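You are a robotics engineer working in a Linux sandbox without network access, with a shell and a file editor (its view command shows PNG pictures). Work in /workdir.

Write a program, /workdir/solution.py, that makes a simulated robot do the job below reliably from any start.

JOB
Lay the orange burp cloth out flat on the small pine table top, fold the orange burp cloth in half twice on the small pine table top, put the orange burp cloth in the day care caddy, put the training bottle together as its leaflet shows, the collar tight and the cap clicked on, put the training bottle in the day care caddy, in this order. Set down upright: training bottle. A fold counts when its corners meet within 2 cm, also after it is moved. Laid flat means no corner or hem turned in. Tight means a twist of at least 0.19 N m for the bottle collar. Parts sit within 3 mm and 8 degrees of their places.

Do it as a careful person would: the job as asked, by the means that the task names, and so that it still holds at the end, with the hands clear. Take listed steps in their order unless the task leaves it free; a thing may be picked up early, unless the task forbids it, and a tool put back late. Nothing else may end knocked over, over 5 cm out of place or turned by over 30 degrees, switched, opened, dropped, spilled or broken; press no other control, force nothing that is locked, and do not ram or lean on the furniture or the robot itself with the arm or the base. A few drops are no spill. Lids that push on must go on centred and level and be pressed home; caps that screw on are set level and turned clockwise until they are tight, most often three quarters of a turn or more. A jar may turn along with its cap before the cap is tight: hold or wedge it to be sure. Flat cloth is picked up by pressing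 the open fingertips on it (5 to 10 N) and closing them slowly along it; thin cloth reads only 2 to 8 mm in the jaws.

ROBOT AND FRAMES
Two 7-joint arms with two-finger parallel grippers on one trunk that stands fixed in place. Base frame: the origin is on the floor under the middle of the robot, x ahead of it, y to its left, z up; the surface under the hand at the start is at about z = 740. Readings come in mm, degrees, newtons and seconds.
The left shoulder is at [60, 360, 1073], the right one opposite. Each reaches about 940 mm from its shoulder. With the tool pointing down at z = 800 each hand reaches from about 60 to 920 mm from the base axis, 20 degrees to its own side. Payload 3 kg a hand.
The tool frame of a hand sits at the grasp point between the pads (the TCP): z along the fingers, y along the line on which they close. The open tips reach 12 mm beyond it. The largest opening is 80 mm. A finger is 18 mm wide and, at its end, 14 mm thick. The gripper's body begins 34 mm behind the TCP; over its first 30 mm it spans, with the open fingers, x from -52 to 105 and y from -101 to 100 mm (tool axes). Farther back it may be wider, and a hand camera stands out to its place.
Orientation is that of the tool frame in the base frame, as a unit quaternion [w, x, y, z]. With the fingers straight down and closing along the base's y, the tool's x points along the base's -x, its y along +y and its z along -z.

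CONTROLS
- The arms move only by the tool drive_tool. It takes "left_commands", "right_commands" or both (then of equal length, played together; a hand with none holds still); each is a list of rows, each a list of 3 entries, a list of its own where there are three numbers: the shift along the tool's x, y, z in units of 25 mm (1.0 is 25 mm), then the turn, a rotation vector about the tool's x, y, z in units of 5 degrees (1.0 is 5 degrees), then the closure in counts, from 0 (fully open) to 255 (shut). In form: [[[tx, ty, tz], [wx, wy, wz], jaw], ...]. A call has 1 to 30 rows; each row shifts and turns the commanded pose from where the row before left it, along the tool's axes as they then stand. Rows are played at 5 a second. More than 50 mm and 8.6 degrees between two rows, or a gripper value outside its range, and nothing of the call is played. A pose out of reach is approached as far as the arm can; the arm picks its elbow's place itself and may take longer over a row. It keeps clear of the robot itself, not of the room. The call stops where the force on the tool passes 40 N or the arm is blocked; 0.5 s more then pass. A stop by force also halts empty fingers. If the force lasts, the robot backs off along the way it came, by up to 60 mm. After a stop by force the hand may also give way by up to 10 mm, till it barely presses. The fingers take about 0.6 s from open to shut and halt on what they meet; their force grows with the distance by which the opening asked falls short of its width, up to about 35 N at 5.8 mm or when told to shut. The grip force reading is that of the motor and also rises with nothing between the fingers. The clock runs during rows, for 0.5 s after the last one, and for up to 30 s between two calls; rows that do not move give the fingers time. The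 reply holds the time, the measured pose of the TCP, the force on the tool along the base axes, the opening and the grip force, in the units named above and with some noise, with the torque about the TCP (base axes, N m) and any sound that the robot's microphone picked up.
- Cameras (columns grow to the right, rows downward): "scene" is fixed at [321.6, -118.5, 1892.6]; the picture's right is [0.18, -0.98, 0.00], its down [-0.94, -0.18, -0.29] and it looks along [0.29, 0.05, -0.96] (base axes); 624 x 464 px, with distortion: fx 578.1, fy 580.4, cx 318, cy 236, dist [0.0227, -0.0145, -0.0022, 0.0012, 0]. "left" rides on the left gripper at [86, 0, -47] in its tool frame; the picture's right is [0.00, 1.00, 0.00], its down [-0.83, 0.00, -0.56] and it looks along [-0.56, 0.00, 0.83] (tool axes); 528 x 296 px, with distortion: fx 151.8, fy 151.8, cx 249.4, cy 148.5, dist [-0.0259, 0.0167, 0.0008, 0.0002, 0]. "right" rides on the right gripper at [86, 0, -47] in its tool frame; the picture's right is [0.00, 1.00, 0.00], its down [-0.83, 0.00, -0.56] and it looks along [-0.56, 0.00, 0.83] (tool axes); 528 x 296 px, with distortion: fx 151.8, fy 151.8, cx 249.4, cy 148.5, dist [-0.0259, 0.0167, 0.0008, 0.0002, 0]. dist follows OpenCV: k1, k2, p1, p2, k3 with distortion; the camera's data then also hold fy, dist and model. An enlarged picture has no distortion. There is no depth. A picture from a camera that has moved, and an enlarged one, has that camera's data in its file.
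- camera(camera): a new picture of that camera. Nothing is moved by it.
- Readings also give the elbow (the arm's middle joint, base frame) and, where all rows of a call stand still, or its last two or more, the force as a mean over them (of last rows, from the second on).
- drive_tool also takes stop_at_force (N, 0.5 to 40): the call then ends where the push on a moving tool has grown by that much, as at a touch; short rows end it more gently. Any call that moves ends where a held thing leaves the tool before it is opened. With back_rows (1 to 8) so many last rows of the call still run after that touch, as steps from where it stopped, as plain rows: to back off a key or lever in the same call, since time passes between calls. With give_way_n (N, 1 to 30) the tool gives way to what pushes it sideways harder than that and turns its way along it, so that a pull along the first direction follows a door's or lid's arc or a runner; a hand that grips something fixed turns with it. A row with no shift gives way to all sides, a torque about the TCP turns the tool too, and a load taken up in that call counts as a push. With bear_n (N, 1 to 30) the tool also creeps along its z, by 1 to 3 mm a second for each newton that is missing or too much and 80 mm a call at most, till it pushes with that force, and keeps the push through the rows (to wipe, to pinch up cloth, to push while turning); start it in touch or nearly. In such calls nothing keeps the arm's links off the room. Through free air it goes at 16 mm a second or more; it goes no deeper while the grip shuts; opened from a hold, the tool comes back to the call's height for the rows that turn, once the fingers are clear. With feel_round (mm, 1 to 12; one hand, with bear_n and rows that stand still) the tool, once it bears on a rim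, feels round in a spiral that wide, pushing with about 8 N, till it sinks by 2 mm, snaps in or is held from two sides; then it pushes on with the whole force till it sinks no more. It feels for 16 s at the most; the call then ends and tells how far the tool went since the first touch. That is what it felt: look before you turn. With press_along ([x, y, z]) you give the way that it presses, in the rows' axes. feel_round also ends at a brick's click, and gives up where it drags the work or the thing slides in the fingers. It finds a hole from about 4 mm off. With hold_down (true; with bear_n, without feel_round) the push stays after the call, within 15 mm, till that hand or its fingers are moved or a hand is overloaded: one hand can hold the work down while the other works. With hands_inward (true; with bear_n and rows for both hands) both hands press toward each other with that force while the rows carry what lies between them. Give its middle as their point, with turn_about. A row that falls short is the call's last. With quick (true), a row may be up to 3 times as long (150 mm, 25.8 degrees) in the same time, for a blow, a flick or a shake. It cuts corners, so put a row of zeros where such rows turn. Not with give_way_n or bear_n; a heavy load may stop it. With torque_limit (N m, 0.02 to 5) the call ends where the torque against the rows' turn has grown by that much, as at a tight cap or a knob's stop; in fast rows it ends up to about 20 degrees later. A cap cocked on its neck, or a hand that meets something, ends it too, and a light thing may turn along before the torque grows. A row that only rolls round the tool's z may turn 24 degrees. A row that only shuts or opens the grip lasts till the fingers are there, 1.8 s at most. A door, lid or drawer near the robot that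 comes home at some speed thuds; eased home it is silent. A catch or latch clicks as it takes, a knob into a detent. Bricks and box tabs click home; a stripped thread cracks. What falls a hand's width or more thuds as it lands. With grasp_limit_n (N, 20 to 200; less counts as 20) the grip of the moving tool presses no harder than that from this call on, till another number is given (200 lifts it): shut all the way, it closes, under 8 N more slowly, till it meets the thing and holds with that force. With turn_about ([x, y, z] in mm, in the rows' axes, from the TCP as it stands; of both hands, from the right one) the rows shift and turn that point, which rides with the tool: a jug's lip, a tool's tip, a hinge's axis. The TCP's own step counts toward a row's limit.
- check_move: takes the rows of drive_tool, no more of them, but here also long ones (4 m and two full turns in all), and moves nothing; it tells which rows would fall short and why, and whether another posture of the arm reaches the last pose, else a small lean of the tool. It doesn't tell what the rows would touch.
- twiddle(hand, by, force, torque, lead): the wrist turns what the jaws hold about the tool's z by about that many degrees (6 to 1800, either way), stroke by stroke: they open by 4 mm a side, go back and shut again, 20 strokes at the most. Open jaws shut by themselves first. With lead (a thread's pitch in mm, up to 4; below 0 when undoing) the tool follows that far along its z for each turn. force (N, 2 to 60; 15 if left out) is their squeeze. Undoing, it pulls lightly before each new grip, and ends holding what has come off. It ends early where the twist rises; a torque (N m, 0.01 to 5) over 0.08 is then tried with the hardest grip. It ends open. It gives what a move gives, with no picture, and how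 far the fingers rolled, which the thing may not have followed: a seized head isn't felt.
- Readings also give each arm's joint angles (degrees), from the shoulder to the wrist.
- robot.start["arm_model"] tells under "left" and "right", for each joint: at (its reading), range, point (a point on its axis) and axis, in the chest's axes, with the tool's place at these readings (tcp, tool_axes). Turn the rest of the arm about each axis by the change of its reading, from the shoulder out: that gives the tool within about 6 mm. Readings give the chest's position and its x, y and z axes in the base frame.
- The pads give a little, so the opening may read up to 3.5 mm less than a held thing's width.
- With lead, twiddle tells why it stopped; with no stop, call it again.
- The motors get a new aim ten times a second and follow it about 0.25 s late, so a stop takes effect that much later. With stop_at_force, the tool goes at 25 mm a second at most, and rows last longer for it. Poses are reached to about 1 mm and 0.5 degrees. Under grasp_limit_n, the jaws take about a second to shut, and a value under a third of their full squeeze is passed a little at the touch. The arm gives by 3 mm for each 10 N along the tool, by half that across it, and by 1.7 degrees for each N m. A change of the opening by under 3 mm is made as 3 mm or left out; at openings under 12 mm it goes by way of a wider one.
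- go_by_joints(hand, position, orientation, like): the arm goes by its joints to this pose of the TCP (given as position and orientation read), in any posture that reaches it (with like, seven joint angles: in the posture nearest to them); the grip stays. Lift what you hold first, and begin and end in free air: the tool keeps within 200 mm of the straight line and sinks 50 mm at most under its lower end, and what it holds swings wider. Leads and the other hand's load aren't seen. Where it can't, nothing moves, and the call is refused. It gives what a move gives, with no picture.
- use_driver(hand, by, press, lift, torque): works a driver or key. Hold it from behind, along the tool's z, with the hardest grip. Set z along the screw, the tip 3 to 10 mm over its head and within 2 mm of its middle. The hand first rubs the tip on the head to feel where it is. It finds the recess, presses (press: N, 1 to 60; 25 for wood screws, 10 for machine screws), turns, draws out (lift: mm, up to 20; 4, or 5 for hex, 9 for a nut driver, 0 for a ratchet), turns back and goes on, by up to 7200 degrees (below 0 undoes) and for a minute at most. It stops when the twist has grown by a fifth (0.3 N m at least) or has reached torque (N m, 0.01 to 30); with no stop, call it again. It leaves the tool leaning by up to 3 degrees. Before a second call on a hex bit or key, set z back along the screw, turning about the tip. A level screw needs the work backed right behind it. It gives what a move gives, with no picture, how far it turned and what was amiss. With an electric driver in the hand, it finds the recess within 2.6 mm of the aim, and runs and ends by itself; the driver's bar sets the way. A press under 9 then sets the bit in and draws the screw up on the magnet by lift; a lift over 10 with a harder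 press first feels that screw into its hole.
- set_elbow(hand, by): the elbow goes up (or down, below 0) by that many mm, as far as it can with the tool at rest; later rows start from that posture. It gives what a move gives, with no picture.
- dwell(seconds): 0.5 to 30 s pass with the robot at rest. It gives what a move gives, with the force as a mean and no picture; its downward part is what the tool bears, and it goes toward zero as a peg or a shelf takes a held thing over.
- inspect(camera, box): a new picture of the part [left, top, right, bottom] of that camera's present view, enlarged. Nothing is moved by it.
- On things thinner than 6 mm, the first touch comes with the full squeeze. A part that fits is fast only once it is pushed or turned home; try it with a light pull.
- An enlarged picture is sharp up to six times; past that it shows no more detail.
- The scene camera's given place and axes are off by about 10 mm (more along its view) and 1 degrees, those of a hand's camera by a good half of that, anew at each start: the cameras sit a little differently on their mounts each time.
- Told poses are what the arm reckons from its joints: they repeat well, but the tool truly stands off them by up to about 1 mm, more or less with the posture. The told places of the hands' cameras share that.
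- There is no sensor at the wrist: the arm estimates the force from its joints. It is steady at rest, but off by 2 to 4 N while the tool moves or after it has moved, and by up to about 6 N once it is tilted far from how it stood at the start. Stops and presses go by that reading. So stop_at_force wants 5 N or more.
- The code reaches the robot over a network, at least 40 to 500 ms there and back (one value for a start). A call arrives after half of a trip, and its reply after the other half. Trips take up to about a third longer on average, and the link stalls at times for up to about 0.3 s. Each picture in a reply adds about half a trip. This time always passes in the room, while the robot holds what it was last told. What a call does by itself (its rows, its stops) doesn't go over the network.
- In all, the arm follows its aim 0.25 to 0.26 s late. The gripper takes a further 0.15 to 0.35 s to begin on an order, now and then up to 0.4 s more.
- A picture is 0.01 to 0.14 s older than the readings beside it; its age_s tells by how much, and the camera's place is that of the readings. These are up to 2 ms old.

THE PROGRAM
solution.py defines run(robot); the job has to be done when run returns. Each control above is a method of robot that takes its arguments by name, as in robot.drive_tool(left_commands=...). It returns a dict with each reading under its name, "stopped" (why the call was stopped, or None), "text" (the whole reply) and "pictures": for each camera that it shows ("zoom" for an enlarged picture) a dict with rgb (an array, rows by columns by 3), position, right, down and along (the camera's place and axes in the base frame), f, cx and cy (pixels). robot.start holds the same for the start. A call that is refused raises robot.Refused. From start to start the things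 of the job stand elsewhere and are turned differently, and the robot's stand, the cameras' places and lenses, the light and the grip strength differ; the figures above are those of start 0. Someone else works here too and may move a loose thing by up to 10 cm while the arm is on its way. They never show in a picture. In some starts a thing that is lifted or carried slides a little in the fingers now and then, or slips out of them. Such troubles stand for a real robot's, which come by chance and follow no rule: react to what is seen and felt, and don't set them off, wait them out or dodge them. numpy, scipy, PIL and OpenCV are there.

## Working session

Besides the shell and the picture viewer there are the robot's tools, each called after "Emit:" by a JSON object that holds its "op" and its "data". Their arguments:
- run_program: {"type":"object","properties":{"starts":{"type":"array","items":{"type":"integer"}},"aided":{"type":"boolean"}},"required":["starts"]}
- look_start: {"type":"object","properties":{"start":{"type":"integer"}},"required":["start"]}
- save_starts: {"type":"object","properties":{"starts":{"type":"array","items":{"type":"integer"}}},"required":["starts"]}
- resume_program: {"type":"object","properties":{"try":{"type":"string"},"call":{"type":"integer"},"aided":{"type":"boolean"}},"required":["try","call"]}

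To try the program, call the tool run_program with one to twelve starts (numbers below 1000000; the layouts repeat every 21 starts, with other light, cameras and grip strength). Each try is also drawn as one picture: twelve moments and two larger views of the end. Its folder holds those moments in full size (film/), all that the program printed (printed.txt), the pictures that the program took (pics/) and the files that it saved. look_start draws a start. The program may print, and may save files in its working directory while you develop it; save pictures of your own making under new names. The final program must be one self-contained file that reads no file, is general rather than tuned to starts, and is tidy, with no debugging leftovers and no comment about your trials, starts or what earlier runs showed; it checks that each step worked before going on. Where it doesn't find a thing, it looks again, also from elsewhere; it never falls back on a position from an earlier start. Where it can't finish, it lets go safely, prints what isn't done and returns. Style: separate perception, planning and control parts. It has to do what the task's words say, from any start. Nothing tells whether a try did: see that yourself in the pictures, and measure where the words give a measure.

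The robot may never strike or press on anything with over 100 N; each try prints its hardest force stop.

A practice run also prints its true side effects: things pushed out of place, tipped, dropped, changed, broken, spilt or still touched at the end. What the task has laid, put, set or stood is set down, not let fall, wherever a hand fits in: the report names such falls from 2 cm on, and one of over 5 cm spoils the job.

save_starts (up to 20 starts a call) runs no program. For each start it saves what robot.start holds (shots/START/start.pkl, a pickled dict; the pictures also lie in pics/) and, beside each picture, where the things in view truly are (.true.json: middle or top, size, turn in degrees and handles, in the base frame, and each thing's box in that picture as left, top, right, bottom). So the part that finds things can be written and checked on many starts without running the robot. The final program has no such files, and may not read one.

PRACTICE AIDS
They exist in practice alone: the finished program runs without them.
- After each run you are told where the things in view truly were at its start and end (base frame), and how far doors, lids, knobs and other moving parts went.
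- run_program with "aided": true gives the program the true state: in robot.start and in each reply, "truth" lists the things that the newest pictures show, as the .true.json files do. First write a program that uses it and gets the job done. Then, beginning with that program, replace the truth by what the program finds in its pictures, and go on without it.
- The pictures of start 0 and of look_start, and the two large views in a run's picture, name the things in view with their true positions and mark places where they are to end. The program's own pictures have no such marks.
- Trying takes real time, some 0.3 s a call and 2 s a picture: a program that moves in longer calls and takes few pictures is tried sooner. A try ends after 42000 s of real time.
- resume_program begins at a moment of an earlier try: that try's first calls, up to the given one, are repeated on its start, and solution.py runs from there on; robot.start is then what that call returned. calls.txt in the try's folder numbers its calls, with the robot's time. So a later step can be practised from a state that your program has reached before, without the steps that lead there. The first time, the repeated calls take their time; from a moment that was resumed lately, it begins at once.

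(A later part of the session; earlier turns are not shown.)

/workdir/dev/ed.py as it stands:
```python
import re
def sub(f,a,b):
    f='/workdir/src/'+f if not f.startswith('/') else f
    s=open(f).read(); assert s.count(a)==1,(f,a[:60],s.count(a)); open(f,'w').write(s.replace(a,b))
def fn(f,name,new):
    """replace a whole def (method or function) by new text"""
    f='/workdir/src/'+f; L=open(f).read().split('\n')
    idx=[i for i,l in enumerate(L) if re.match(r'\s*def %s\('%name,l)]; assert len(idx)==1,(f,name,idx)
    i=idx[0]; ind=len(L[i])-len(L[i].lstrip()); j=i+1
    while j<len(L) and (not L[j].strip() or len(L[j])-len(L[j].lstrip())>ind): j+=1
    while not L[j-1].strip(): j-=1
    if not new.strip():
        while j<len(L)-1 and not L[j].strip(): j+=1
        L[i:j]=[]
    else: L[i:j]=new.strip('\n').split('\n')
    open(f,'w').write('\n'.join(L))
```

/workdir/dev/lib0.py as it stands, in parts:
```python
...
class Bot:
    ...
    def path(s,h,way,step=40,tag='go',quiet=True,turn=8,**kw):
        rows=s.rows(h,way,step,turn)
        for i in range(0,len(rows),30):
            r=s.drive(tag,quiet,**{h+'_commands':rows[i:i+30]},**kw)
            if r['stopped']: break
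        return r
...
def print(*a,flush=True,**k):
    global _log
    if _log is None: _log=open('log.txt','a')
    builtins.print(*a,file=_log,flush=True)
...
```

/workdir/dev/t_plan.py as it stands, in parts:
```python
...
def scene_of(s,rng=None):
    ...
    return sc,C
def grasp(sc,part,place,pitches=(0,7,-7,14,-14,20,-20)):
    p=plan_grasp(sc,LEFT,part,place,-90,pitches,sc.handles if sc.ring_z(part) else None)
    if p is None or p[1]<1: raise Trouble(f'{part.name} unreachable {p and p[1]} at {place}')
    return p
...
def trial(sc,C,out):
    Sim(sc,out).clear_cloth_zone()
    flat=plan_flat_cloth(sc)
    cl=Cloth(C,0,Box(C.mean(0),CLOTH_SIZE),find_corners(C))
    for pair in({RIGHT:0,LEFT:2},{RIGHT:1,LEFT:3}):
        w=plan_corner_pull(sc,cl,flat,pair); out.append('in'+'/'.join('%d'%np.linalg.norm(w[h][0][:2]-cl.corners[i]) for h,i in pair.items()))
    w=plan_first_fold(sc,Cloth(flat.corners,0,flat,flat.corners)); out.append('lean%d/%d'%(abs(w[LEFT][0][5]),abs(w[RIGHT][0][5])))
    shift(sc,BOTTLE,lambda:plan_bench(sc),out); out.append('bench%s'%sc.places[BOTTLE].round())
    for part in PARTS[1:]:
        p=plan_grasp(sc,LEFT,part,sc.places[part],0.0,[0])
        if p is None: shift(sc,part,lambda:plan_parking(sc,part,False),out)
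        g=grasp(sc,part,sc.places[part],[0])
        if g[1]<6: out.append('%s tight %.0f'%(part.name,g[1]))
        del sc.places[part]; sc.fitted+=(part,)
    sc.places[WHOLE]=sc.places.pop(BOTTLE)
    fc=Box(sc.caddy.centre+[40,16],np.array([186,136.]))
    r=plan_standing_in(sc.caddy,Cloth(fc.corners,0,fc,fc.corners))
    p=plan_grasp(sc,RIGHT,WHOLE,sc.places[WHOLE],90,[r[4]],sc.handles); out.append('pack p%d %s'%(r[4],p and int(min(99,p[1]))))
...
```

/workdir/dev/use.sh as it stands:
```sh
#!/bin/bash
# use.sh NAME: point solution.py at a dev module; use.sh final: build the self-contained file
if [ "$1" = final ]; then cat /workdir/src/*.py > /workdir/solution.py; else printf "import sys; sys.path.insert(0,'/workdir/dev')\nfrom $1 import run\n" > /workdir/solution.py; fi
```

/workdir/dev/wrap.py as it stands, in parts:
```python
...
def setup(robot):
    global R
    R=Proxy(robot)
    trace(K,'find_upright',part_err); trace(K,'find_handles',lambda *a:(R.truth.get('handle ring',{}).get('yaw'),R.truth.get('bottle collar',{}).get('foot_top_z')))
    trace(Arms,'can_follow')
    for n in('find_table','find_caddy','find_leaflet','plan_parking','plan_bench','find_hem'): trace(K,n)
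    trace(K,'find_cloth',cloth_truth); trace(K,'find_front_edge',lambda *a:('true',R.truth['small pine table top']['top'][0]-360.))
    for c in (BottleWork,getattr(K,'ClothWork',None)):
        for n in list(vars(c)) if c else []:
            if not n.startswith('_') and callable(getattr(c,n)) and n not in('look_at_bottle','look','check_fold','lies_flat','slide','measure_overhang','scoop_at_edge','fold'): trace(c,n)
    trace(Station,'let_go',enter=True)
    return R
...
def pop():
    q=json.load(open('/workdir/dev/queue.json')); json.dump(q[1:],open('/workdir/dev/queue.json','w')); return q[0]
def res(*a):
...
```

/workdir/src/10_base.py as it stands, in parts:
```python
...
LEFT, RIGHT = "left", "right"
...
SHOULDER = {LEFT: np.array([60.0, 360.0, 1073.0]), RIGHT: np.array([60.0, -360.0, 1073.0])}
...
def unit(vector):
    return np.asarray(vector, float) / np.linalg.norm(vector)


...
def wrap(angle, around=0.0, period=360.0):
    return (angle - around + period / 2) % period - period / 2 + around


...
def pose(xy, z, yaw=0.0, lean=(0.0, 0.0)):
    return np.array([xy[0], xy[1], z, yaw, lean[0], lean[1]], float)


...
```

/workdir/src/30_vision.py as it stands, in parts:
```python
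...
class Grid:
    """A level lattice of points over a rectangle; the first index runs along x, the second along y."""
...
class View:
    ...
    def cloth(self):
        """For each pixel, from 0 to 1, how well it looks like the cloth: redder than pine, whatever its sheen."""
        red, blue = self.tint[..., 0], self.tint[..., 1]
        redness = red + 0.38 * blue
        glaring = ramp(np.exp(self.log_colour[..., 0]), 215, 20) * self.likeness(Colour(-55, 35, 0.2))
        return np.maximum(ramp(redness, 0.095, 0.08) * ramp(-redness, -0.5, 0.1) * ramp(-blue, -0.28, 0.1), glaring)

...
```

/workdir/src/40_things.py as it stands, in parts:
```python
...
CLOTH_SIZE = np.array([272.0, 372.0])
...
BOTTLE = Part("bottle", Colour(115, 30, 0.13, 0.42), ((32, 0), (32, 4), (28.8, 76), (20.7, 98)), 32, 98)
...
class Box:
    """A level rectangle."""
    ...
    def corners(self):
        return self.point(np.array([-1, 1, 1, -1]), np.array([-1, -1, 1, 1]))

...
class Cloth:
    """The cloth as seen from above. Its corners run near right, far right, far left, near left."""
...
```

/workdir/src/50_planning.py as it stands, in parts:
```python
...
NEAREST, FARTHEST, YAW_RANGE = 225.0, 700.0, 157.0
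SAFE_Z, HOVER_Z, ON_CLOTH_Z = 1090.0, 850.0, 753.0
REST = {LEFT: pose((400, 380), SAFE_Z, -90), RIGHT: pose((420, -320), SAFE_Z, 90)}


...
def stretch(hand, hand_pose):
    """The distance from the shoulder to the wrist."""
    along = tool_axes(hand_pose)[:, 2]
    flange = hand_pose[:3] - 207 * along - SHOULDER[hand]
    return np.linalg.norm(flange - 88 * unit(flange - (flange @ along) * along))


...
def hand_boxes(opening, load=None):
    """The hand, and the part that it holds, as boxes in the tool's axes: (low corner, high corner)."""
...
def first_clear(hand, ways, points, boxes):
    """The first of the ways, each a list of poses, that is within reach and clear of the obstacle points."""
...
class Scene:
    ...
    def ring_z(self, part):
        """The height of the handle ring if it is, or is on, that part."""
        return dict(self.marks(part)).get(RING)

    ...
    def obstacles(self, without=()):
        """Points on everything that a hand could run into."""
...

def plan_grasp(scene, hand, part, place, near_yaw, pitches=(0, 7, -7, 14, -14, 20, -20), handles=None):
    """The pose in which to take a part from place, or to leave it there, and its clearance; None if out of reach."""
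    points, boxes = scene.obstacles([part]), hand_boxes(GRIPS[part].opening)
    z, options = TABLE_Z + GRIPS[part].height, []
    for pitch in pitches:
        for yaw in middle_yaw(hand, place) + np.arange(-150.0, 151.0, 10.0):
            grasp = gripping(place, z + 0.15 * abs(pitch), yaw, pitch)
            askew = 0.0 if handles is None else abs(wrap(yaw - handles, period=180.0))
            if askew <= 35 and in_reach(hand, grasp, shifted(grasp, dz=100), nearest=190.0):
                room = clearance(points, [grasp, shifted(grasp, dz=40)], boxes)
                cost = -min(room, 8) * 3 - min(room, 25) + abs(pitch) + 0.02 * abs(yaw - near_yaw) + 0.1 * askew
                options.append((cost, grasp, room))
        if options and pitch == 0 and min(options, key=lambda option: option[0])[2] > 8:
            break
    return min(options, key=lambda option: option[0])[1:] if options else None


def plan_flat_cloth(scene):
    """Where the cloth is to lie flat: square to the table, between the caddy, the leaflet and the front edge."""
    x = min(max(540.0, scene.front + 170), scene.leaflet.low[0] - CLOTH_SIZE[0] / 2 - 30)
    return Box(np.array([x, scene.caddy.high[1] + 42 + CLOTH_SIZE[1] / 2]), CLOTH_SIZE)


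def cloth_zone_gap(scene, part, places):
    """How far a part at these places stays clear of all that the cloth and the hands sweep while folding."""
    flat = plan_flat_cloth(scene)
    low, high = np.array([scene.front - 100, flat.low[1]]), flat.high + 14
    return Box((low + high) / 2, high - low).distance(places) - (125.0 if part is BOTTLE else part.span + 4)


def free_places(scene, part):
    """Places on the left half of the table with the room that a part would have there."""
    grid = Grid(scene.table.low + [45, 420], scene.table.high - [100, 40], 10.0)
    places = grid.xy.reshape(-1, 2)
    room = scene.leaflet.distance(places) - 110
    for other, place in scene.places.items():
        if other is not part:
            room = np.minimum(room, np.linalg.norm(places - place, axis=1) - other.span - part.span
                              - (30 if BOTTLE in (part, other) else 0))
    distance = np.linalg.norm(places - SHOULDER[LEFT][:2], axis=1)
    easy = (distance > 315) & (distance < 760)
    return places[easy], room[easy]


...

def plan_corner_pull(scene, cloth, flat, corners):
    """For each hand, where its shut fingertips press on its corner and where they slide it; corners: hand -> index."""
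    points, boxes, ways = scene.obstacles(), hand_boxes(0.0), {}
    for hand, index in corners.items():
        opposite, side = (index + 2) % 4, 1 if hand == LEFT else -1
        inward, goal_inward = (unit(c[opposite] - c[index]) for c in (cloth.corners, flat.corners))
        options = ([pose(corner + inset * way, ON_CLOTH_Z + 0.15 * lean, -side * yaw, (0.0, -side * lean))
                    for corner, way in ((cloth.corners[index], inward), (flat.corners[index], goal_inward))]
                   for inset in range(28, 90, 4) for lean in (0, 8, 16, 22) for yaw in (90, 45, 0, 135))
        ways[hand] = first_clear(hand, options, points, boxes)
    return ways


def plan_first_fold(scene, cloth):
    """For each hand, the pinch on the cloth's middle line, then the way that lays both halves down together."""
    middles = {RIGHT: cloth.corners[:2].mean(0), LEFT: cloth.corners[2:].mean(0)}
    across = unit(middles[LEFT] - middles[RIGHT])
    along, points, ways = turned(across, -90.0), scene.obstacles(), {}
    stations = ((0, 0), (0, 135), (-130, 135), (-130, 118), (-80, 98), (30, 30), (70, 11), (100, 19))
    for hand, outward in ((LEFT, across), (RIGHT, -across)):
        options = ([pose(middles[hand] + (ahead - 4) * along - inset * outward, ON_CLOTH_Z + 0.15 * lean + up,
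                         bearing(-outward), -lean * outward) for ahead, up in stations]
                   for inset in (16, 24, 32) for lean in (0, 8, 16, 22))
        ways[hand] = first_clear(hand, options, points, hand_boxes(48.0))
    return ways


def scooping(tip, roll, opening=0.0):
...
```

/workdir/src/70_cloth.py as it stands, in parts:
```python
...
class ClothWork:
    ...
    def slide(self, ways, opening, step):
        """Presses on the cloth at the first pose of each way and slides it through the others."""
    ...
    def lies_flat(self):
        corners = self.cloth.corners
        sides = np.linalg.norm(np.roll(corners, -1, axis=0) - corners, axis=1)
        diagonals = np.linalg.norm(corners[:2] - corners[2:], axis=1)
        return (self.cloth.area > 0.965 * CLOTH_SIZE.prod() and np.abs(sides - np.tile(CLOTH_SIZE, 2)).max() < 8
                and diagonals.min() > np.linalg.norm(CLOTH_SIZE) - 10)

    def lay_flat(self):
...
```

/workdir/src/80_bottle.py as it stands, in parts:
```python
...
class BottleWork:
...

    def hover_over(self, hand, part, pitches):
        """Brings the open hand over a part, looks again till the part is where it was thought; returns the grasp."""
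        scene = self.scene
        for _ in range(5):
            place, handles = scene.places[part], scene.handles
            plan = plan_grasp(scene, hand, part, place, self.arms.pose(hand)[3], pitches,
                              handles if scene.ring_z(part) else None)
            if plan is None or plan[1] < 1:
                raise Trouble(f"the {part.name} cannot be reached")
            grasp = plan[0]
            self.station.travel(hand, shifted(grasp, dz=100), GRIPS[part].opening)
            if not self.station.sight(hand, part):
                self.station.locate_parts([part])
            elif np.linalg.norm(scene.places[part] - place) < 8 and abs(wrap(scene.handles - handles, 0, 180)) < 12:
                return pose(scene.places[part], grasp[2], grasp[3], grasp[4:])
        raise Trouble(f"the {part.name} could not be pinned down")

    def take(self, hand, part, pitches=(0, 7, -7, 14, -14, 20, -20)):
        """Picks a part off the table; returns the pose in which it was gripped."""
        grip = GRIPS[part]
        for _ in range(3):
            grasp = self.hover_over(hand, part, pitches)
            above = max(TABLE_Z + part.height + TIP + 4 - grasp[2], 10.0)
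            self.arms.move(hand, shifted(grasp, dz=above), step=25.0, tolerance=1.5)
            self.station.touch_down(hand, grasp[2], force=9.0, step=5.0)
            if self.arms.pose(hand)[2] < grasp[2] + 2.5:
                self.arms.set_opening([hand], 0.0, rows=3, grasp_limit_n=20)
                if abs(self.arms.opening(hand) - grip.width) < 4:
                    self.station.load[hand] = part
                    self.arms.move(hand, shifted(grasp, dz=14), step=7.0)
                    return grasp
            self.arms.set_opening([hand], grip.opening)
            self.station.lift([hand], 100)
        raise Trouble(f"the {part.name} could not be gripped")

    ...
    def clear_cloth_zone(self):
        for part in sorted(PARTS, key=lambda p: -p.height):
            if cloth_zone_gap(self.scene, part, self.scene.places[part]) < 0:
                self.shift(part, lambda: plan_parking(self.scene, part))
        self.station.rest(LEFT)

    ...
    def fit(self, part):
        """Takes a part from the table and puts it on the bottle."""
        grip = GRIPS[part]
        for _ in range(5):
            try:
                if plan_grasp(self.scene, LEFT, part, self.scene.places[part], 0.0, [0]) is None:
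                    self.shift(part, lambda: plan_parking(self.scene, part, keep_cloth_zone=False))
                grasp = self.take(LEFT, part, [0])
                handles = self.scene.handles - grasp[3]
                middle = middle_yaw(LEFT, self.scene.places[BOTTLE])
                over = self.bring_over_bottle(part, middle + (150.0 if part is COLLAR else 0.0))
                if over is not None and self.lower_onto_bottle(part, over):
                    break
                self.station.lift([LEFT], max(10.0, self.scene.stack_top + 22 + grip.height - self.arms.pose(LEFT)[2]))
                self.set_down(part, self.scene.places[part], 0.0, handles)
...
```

```bash
cd /workdir; python - <<'E'
import sys; sys.path.insert(0,'/workdir/dev')
from ed import *
P='50_planning.py'
sub(P,"scene.leaflet.low[0] - CLOTH_SIZE[0] / 2 - 30)","scene.leaflet.low[0] - CLOTH_SIZE[0] / 2 - 50)")
fn(P,'cloth_zone_gap','''
def cloth_zone_gap(scene, part, places):
    """How far a part at these places stays clear of all that the cloth and the hands sweep while folding."""
    flat = plan_flat_cloth(scene)
    low, high = np.array([scene.front - 100, flat.low[1]]), flat.high + 14
    gap = Box((low + high) / 2, high - low).distance(places)
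    if part is not BOTTLE:
        return gap - part.span - 4
    camera_lane = Box(np.array([flat.centre[0] + 20, flat.high[1]]), np.array([250.0, 190.0]))
    return np.minimum(gap - 85, camera_lane.distance(places) - part.span - 8)
''')
fn(P,'free_places','''
def free_places(scene, part):
    """Places on the left half of the table with the room that a part would have there."""
    grid = Grid(scene.table.low + [45, 420], scene.table.high - [100, 35], 10.0)
    places = grid.xy.reshape(-1, 2)
    room = scene.leaflet.distance(places) - 110
    for other, place in scene.places.items():
        if other is not part:
            room = np.minimum(room, np.linalg.norm(places - place, axis=1) - other.span - part.span - 30 * (other is BOTTLE))
    distance = np.linalg.norm(places - SHOULDER[LEFT][:2], axis=1)
    easy = (distance > 315) & (distance < 760)
    return places[easy], room[easy]
''')
fn(P,'plan_corner_pull','''
def plan_corner_pull(scene, cloth, flat, corners):
    """For each hand, where its shut fingertips press on its corner and where they slide it; corners: hand -> index."""
    points, boxes, ways = scene.obstacles(), hand_boxes(0.0), {}
    for hand, index in corners.items():
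        opposite, side = (index + 2) % 4, 1 if hand == LEFT else -1
        ends = [(c[index], unit(c[opposite] - c[index])) for c in (cloth.corners, flat.corners)]
        aside, back = np.array([0.0, -side]), unit(SHOULDER[hand][:2] - cloth.corners[index])
        leans = [np.zeros(2)] + [angle * way for angle in (8, 16, 22) for way in (aside, back, unit(aside + back))]
        options = ([pose(corner + inset * inward, ON_CLOTH_Z + 0.15 * np.linalg.norm(lean), -side * yaw, lean)
                    for corner, inward in ends]
                   for inset in range(28, 70, 4) for lean in leans for yaw in (90, 45, 0, 135, -45, -90))
        ways[hand] = first_clear(hand, options, points, boxes)
    return ways


def plan_spreading(scene, cloth, flat):
    """The next pull: along the diagonal that needs it most or, if there is no room for that, at the near corners."""
    misses = np.linalg.norm(cloth.corners - flat.corners, axis=1)
    diagonals = sorted(({RIGHT: 0, LEFT: 2}, {RIGHT: 1, LEFT: 3}), key=lambda pair: (
        np.linalg.norm(cloth.corners[pair[RIGHT]] - cloth.corners[pair[LEFT]]) - misses[[*pair.values()]].max()))
    for pair in diagonals:
        if misses[[*pair.values()]].max() > 25 or pair is diagonals[0]:
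            with suppress(Trouble):
                return plan_corner_pull(scene, cloth, flat, pair)
    return plan_corner_pull(scene, cloth, flat, {RIGHT: 0, LEFT: 3})
''')
C='70_cloth.py'
sub(C,'''            corners = self.cloth.corners
            diagonals = [np.linalg.norm(corners[i] - corners[i + 2]) for i in (0, 1)]
            first = diagonals[0] - misses[[0, 2]].max() < diagonals[1] - misses[[1, 3]].max()
            pair = {RIGHT: 0, LEFT: 2} if first else {RIGHT: 1, LEFT: 3}
            self.slide(plan_corner_pull(self.scene, self.cloth, flat, pair), 0.0, 6.0)
''','''            self.slide(plan_spreading(self.scene, self.cloth, flat), 0.0, 6.0)
''')
B='80_bottle.py'
sub(B,'''                if plan_grasp(self.scene, LEFT, part, self.scene.places[part], 0.0, [0]) is None:
''','''                upright = plan_grasp(self.scene, LEFT, part, self.scene.places[part], 0.0, [0], self.handles_on(part))
                if upright is None or upright[1] < 5:
''')
sub(B,'''            plan = plan_grasp(scene, hand, part, place, self.arms.pose(hand)[3], pitches,
                              handles if scene.ring_z(part) else None)
''','''            plan = plan_grasp(scene, hand, part, place, self.arms.pose(hand)[3], pitches, self.handles_on(part))
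''')
sub(B,'''    def hover_over(''','''    def handles_on(self, part):
        return self.scene.handles if self.scene.ring_z(part) else None

    def hover_over(''')
sub('/workdir/dev/t_plan.py',"""        p=plan_grasp(sc,LEFT,part,sc.places[part],0.0,[0])
        if p is None:""","""        p=plan_grasp(sc,LEFT,part,sc.places[part],0.0,[0],sc.handles if sc.ring_z(part) else None)
        if p is None or p[1]<5:""")
sub('/workdir/dev/t_plan.py',"""    for pair in({RIGHT:0,LEFT:2},{RIGHT:1,LEFT:3}):
        w=plan_corner_pull(sc,cl,flat,pair); out.append('in'+'/'.join('%d'%np.linalg.norm(w[h][0][:2]-cl.corners[i]) for h,i in pair.items()))""","""    for pair in({RIGHT:0,LEFT:2},{RIGHT:1,LEFT:3}):
        w=plan_corner_pull(sc,cl,flat,pair); out.append('in'+'/'.join('%d,%d,%d'%(np.linalg.norm(w[h][0][:2]-cl.corners[i])+.5,w[h][0][3],np.hypot(*w[h][0][4:])+.5) for h,i in pair.items()))""")
sub('/workdir/dev/wrap.py',"'look_at_bottle',","'look_at_bottle','handles_on',")
E
cd dev; time python t_plan.py; time python t_plan.py 210
```

```text
0 [710 -82] bottle p0 r95/66 ring p0 r42/29 in28,90,16/28,-90,0 in28,-90,0/28,-90,0 lean0/16 bottle p0 r66/99 bench[455.   0.] pack p0 99
1 [760 -82] bottle p0 r82/55 in28,-90,0/28,-90,8 in28,45,22/28,-90,0 lean0/16 bottle p0 r55/99 bench[505.   0.] pack p0 99
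2 [810 -32] bottle p0 r59/70 collar p0 r26/27 band p0 r25/25 in28,-45,8/28,-90,0 in28,-90,16/28,-90,0 lean0/16 bottle p0 r70/99 bench[555.   0.] pack p0 99
3 [ 710 -133] nipple p0 r38/27 ring p0 r56/61 band p0 r31/21 in28,-90,0/28,-90,0 in28,0,16/28,-90,0 lean0/16 bottle p0 r30/99 bench[455.  -0.] pack p0 99
4 [760 -32] nipple p0 r50/45 collar p0 r29/32 in28,90,16/28,-90,0 in28,-90,0/28,-90,0 lean0/16 bottle p0 r51/99 bench[505.   0.] pack p0 99
5 [610 -82] ring p0 r25/25 band p0 r26/23 in28,90,16/28,45,0 in28,-90,16/28,-90,0 lean0/16 bottle p0 r91/99 bench[455.   0.] pack p7 99
6 [710 -83] ring p0 r30/25 in28,90,16/28,0,0 in28,90,22/28,-90,0 lean0/16 bottle p0 r88/99 bench[455.  -0.] pack p0 99
7 [710 -82] bottle p0 r68/78 nipple p0 r33/33 in28,90,16/28,-90,0 in28,-90,0/28,-90,0 lean0/16 bottle p0 r78/99 bench[455.   0.] pack p0 99
8 [ 810 -132] band p0 r29/23 !!! there is no room for the left hand at the cloth
9 [760 -33] bottle p0 r79/51 vent p0 r27/27 in28,90,16/28,-90,0 in28,0,16/28,-90,0 lean0/16 bottle p0 r51/99 bench[505.  -0.] cap p6 r26/26 pack p0 99
10 [610 -83] bottle p0 r63/68 nipple p0 r29/39 in28,90,16/28,0,0 in28,0,16/28,-90,0 lean0/16 bottle p0 r67/99 bench[455.  -0.] cap p-20 r13/24 pack p7 99
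11 [610 -82] band p0 r26/27 in28,90,16/28,-45,0 in28,45,16/28,-90,0 lean0/16 bottle p-6 r48/94 bench[455.   0.] pack p7 99
12 [ 710 -133] bottle p0 r50/82 cap p0 r24/28 ring p0 r24/53 in28,-90,0/28,-90,0 in28,-90,0/28,-90,0 lean8/16 bottle p0 r82/98 bench[455.  -0.] band p-7 r9/27 collar p-20 r38/27 pack p0 99
13 [710 -33] bottle p0 r70/45 nipple p0 r33/29 band p0 r25/23 in28,90,16/28,-90,0 in28,90,22/28,-90,0 lean0/16 bottle p0 r45/99 bench[455.  -0.] pack p0 99
14 [710 -83] nipple p0 r35/28 band p0 r26/30 in28,90,16/28,-90,0 in28,0,16/28,-90,0 lean0/16 bottle p-7 r60/99 bench[455.  -0.] pack p0 99
15 [760 -82] bottle p0 r81/61 nipple p0 r50/46 vent p0 r27/27 in28,-90,0/28,-90,0 in28,90,22/28,-90,0 lean0/16 bottle p0 r61/99 bench[505.   0.] pack p0 99
16 [710 -82] bottle p0 r88/81 nipple p0 r33/33 in28,-90,0/28,-90,0 in28,90,22/28,-90,0 lean0/16 bottle p0 r81/99 bench[455.   0.] pack p0 99
17 [710 -33] bottle p0 r69/56 collar p0 r34/27 in28,90,16/28,-90,0 in28,45,16/28,-90,0 lean0/16 bottle p0 r56/99 bench[455.  -0.] nipple p-20 r41/59 pack p0 99
18 [610 -82] bottle p0 r75/97 collar p0 r27/20 vent p0 r60/35 in28,90,16/28,-90,0 in28,-90,8/28,-90,0 lean0/16 bottle p0 r93/99 bench[455.   0.] ring p13 r30/30 pack p7 99
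19 [710 -82] bottle p0 r63/65 ring p0 r54/47 band p0 r27/28 in28,90,16/28,-90,0 in28,-90,0/28,-90,0 lean0/16 bottle p0 r65/99 bench[455.   0.] pack p0 99
20 [ 660 -132] bottle p0 r60/59 in28,-90,0/28,-90,0 in28,45,22/28,-90,0 lean0/16 bottle p0 r59/93 bench[455.   0.] pack p0 99
bad 1
2 [810 -32] bottle p0 r69/57 collar p0 r35/24 in28,-45,8/28,-90,0 in28,-90,16/28,-90,0 lean0/16 bottle p0 r57/99 bench[555.   0.] !!! nipple unreachable None at [971.6 257.8]
3 [ 710 -133] bottle p0 r61/55 collar p0 r35/27 in28,-90,0/28,-90,0 in28,0,16/28,-90,0 lean0/16 bottle p0 r55/99 bench[455.  -0.] !!! nipple unreachable None at [902.6 150.8]
8 [ 810 -132] bottle p0 r68/61 nipple p0 r25/30 vent p0 r27/25 !!! there is no room for the left hand at the cloth
23 [810 -32] bottle p0 r80/64 ring p0 r45/26 in28,-45,8/28,-90,0 in28,-90,16/28,-90,0 lean0/16 bottle p0 r64/99 bench[555.   0.] band p-7 r22/27 !!! cap unreachable None at [941.1 324.3]
25 [760 -32] bottle p0 r61/71 in28,90,16/28,-90,0 in28,-90,0/28,-90,0 lean0/16 bottle p0 r69/99 bench[505.   0.] nipple p-7 r23/85 !!! cap unreachable None at [948.  242.8]
29 [ 810 -132] bottle p0 r59/67 band p0 r29/27 !!! there is no room for the left hand at the cloth
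43 [760 -82] bottle p0 r83/82 in28,-90,0/28,-90,8 in28,45,22/28,-90,0 lean0/16 bottle p0 r82/99 bench[505.   0.] nipple p-7 r27/72 !!! cap unreachable None at [947.1 184.6]
44 [810 -32] nipple p0 r33/26 band p0 r26/21 in28,-45,8/28,-90,0 in28,-90,16/28,-90,0 lean0/16 !!! bottle unreachable None at [946.8 328.6]
46 [760 -32] bottle p0 r93/76 in28,90,16/28,-90,0 in28,-90,0/28,-90,0 lean0/16 bottle p0 r76/99 bench[505.   0.] nipple p-7 r27/79 !!! cap unreachable None at [941.6 242.9]
50 [ 810 -132] bottle p0 r81/61 nipple p0 r33/33 !!! there is no room for the left hand at the cloth
58 [710 -82] bottle p0 r69/67 in28,-90,0/28,-90,0 in28,90,22/28,-90,0 lean0/16 bottle p0 r67/99 bench[455.   0.] !!! cap unreachable None at [894.2 190.5]
64 [760 -82] bottle p0 r55/77 in28,-90,0/28,-90,8 in28,45,22/28,-90,0 lean0/16 bottle p0 r77/99 bench[505.   0.] nipple p-7 r36/73 !!! cap unreachable None at [944.4 183.3]
71 [ 810 -132] bottle p0 r60/64 band p0 r29/23 !!! there is no room for the left hand at the cloth
72 [760 -33] bottle p0 r81/63 in28,90,16/28,-90,0 in28,0,16/28,-90,0 lean0/16 bottle p0 r63/99 bench[505.  -0.] !!! cap unreachable None at [902.  350.3]
86 [810 -32] bottle p0 r63/68 in28,-45,8/28,-90,0 in28,-90,16/28,-90,0 lean0/16 bottle p0 r68/99 bench[555.   0.] !!! cap unreachable None at [946.7 332.4]
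88 [760 -32] bottle p0 r93/71 in28,90,16/28,-90,0 in28,-90,0/28,-90,0 lean0/16 bottle p0 r70/99 bench[505.   0.] !!! cap unreachable None at [955.1 256.6]
92 [ 810 -132] bottle p0 r73/52 vent p0 r27/27 !!! there is no room for the left hand at the cloth
96 [ 710 -133] bottle p0 r64/58 collar p0 r30/27 in28,-90,0/28,-90,0 in28,-90,0/28,-90,0 lean0/16 bottle p0 r58/99 bench[455.  -0.] !!! nipple unreachable 0.0 at [869.4 154.6]
99 [760 -82] bottle p0 r85/78 in28,-90,0/28,-90,0 in28,90,22/28,-90,0 lean0/16 bottle p0 r78/99 bench[505.   0.] !!! cap unreachable None at [898.1 304.6]
113 [ 810 -132] nipple p0 r23/26 ring p0 r38/26 !!! there is no room for the left hand at the cloth
122 [710 -33] bottle p0 r78/96 collar p0 r23/26 vent p0 r37/27 in28,90,16/28,-90,0 in28,45,16/28,-90,0 lean0/16 bottle p0 r79/99 bench[455.  -0.] band p-13 r41/28 !!! cap unreachable None at [891.6 197.6]
127 [760 -82] bottle p0 r75/67 in28,-90,0/28,-90,8 in28,45,22/28,-90,0 lean0/16 bottle p0 r67/99 bench[505.   0.] nipple p-6 r25/80 !!! cap unreachable None at [955.9 193.1]
132 [710 -83] bottle p0 r74/58 collar p0 r27/27 in28,90,16/28,-90,0 in28,90,22/28,-90,0 lean0/16 bottle p0 r55/99 bench[455.  -0.] !!! nipple unreachable None at [882.3 184.4]
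133 [710 -82] bottle p0 r65/71 in28,90,16/28,-90,0 in28,-90,0/28,-90,0 lean0/16 bottle p0 r71/99 bench[455.   0.] !!! cap unreachable None at [923.  203.4]
134 [ 810 -132] bottle p0 r88/53 nipple p0 r34/33 !!! there is no room for the left hand at the cloth
135 [760 -33] bottle p0 r91/81 in28,90,16/28,-90,0 in28,0,16/28,-90,0 lean0/16 bottle p0 r81/99 bench[505.  -0.] nipple p-7 r34/90 !!! cap unreachable None at [953.4 226.5]
150 [ 710 -133] bottle p0 r60/68 in28,-90,0/28,-90,0 in28,0,16/28,-90,0 lean0/16 bottle p0 r68/96 bench[455.  -0.] nipple p-7 r25/41 !!! cap unreachable None at [907.4 139.7]
155 [ 810 -132] bottle p0 r62/79 collar p0 r31/20 band p0 r32/25 !!! there is no room for the left hand at the cloth
159 [ 710 -133] bottle p0 r68/56 collar p0 r34/25 in28,-90,0/28,-90,0 in28,-90,0/28,-90,0 lean0/16 bottle p0 r56/99 bench[455.  -0.] !!! nipple unreachable 0.0 at [864.1 149.7]
169 [760 -82] bottle p0 r57/82 in28,-90,0/28,-90,8 in28,45,22/28,-90,0 lean0/16 bottle p0 r82/99 bench[505.   0.] nipple p-14 r29/74 !!! cap unreachable None at [959.8 199.3]
170 [810 -32] bottle p0 r67/67 ring p0 r49/28 in28,-45,8/28,-90,0 in28,-90,16/28,-90,0 lean0/16 bottle p0 r67/99 bench[555.   0.] band p-7 r18/28 !!! cap unreachable None at [935.8 325. ]
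176 [ 810 -132] nipple p0 r45/45 collar p0 r24/27 !!! there is no room for the left hand at the cloth
192 [ 710 -133] bottle p0 r65/62 collar p0 r34/33 in28,-90,0/28,-90,0 in28,0,16/28,-90,0 lean0/16 bottle p0 r62/99 bench[455.  -0.] !!! nipple unreachable None at [874.1 148.1]
197 [ 810 -132] bottle p0 r60/72 ring p0 r24/25 band p0 r26/30 !!! there is no room for the left hand at the cloth
bad 34
real	0m4.490s
user	0m4.626s
sys	0m0.040s

real	0m40.192s
user	0m40.223s
sys	0m0.056s
```

```bash
cd /workdir; python - <<'E'
import sys; sys.path.insert(0,'/workdir/dev')
from ed import *
P='50_planning.py'
sub(P,"pitches=(0, 7, -7, 14, -14, 20, -20), handles","pitches=PITCHES, handles")
sub(P,"SAFE_Z, HOVER_Z, ON_CLOTH_Z = 1090.0, 850.0, 753.0\n","SAFE_Z, HOVER_Z, ON_CLOTH_Z = 1090.0, 850.0, 753.0\nPITCHES = (0, 7, -7, 14, -14, 20, -20, 27, 34)\n")
sub('80_bottle.py',"pitches=(0, 7, -7, 14, -14, 20, -20)):","pitches=PITCHES):")
sub('/workdir/dev/t_plan.py',"pitches=(0,7,-7,14,-14,20,-20)","pitches=PITCHES")
sub('/workdir/dev/t_plan.py',"""    for pair in({RIGHT:0,LEFT:2},{RIGHT:1,LEFT:3}):
        w=plan_corner_pull(sc,cl,flat,pair);""","""    w=plan_spreading(sc,cl,flat); out.append('first %s'%[int(np.linalg.norm(cl.corners-w[h][0][:2],axis=1).argmin()) for h in w])
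    cl=Cloth(C,0,flat,flat.corners+(cl.corners-flat.corners)*.5)
    for pair in({RIGHT:0,LEFT:2},{RIGHT:1,LEFT:3}):
        w=plan_corner_pull(sc,cl,flat,pair);""")
E
cd dev; python t_plan.py | grep -E "^(2|8|9|4|1) |bad"; python t_plan.py 210 | sed 's/^\([0-9]*\).*!!!/\1/'; python - <<'E'
from t_plan import *
sc,C=scene_of(8); flat=plan_flat_cloth(sc); print(flat.corners, C)
for l in (0,8,16,22,28):
    b=unit(SHOULDER[LEFT][:2]-C[2]); print(l,stretch(LEFT,pose([788,-68],753,-90,l*b)), stretch(LEFT,pose(flat.corners[2]-[17,22],753,-90,l*b)))
E
```

```text
1 [760 -82] bottle p0 r82/55 first [0, 2] in28,-90,0/28,-90,0 in28,-90,8/28,-90,0 lean0/16 bottle p0 r55/99 bench[505.   0.] pack p0 99
2 [810 -32] bottle p0 r59/70 collar p0 r26/27 band p0 r25/25 first [0, 2] in28,-45,8/28,-90,0 in28,-90,0/28,-90,0 lean0/16 bottle p0 r70/99 bench[555.   0.] pack p0 99
4 [760 -32] nipple p0 r50/45 collar p0 r29/32 first [0, 2] in28,90,16/28,-90,0 in28,-90,0/28,-90,0 lean0/16 bottle p0 r51/99 bench[505.   0.] pack p0 99
8 [ 810 -132] band p0 r29/23 first [1, 3] in28,-90,0/28,-90,8 in28,-90,0/28,-90,0 lean0/16 bottle p0 r90/92 bench[555.   0.] cap p-6 r68/88 pack p0 99
9 [760 -33] bottle p0 r79/51 vent p0 r27/27 first [0, 2] in28,90,16/28,-90,0 in28,-90,0/28,-90,0 lean0/16 bottle p0 r51/99 bench[505.  -0.] cap p6 r26/26 pack p0 99
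bad 0
2 nipple unreachable None at [971.6 257.8]
3 nipple unreachable None at [902.6 150.8]
23 cap unreachable None at [941.1 324.3]
25 cap unreachable None at [948.  242.8]
43 cap unreachable None at [947.1 184.6]
44 bottle unreachable None at [946.8 328.6]
46 cap unreachable None at [941.6 242.9]
64 cap unreachable None at [944.4 183.3]
86 cap unreachable None at [946.7 332.4]
88 cap unreachable None at [955.1 256.6]
96 nipple unreachable 0.0 at [869.4 154.6]
122 cap unreachable 0.0 at [891.6 197.6]
127 cap unreachable None at [955.9 193.1]
132 nipple unreachable 0.0 at [882.3 184.4]
133 cap unreachable None at [923.  203.4]
134 name band unreachable None at [874.5  46.6]
135 cap unreachable None at [953.4 226.5]
150 cap unreachable None at [907.4 139.7]
159 nipple unreachable 0.0 at [864.1 149.7]
169 cap unreachable None at [959.8 199.3]
170 cap unreachable None at [935.8 325. ]
192 nipple unreachable 0.0 at [874.1 148.1]
bad 22
[[ 484. -298.]
 [ 756. -298.]
 [ 756.   74.]
 [ 484.   74.]] [[ 638. -267.]
 [ 879. -307.]
 [ 805.  -46.]
 [ 561.   -9.]]
0 764.8857931093039 667.2286675950985
8 739.5852046687545 642.4365439487676
16 717.7258238235316 621.2887770020128
22 704.0522600675528 608.3084038461907
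28 693.0394378600888 598.1393715124854
```

```bash
cd /workdir; dev/use.sh whole
```

```text
(no output)
```

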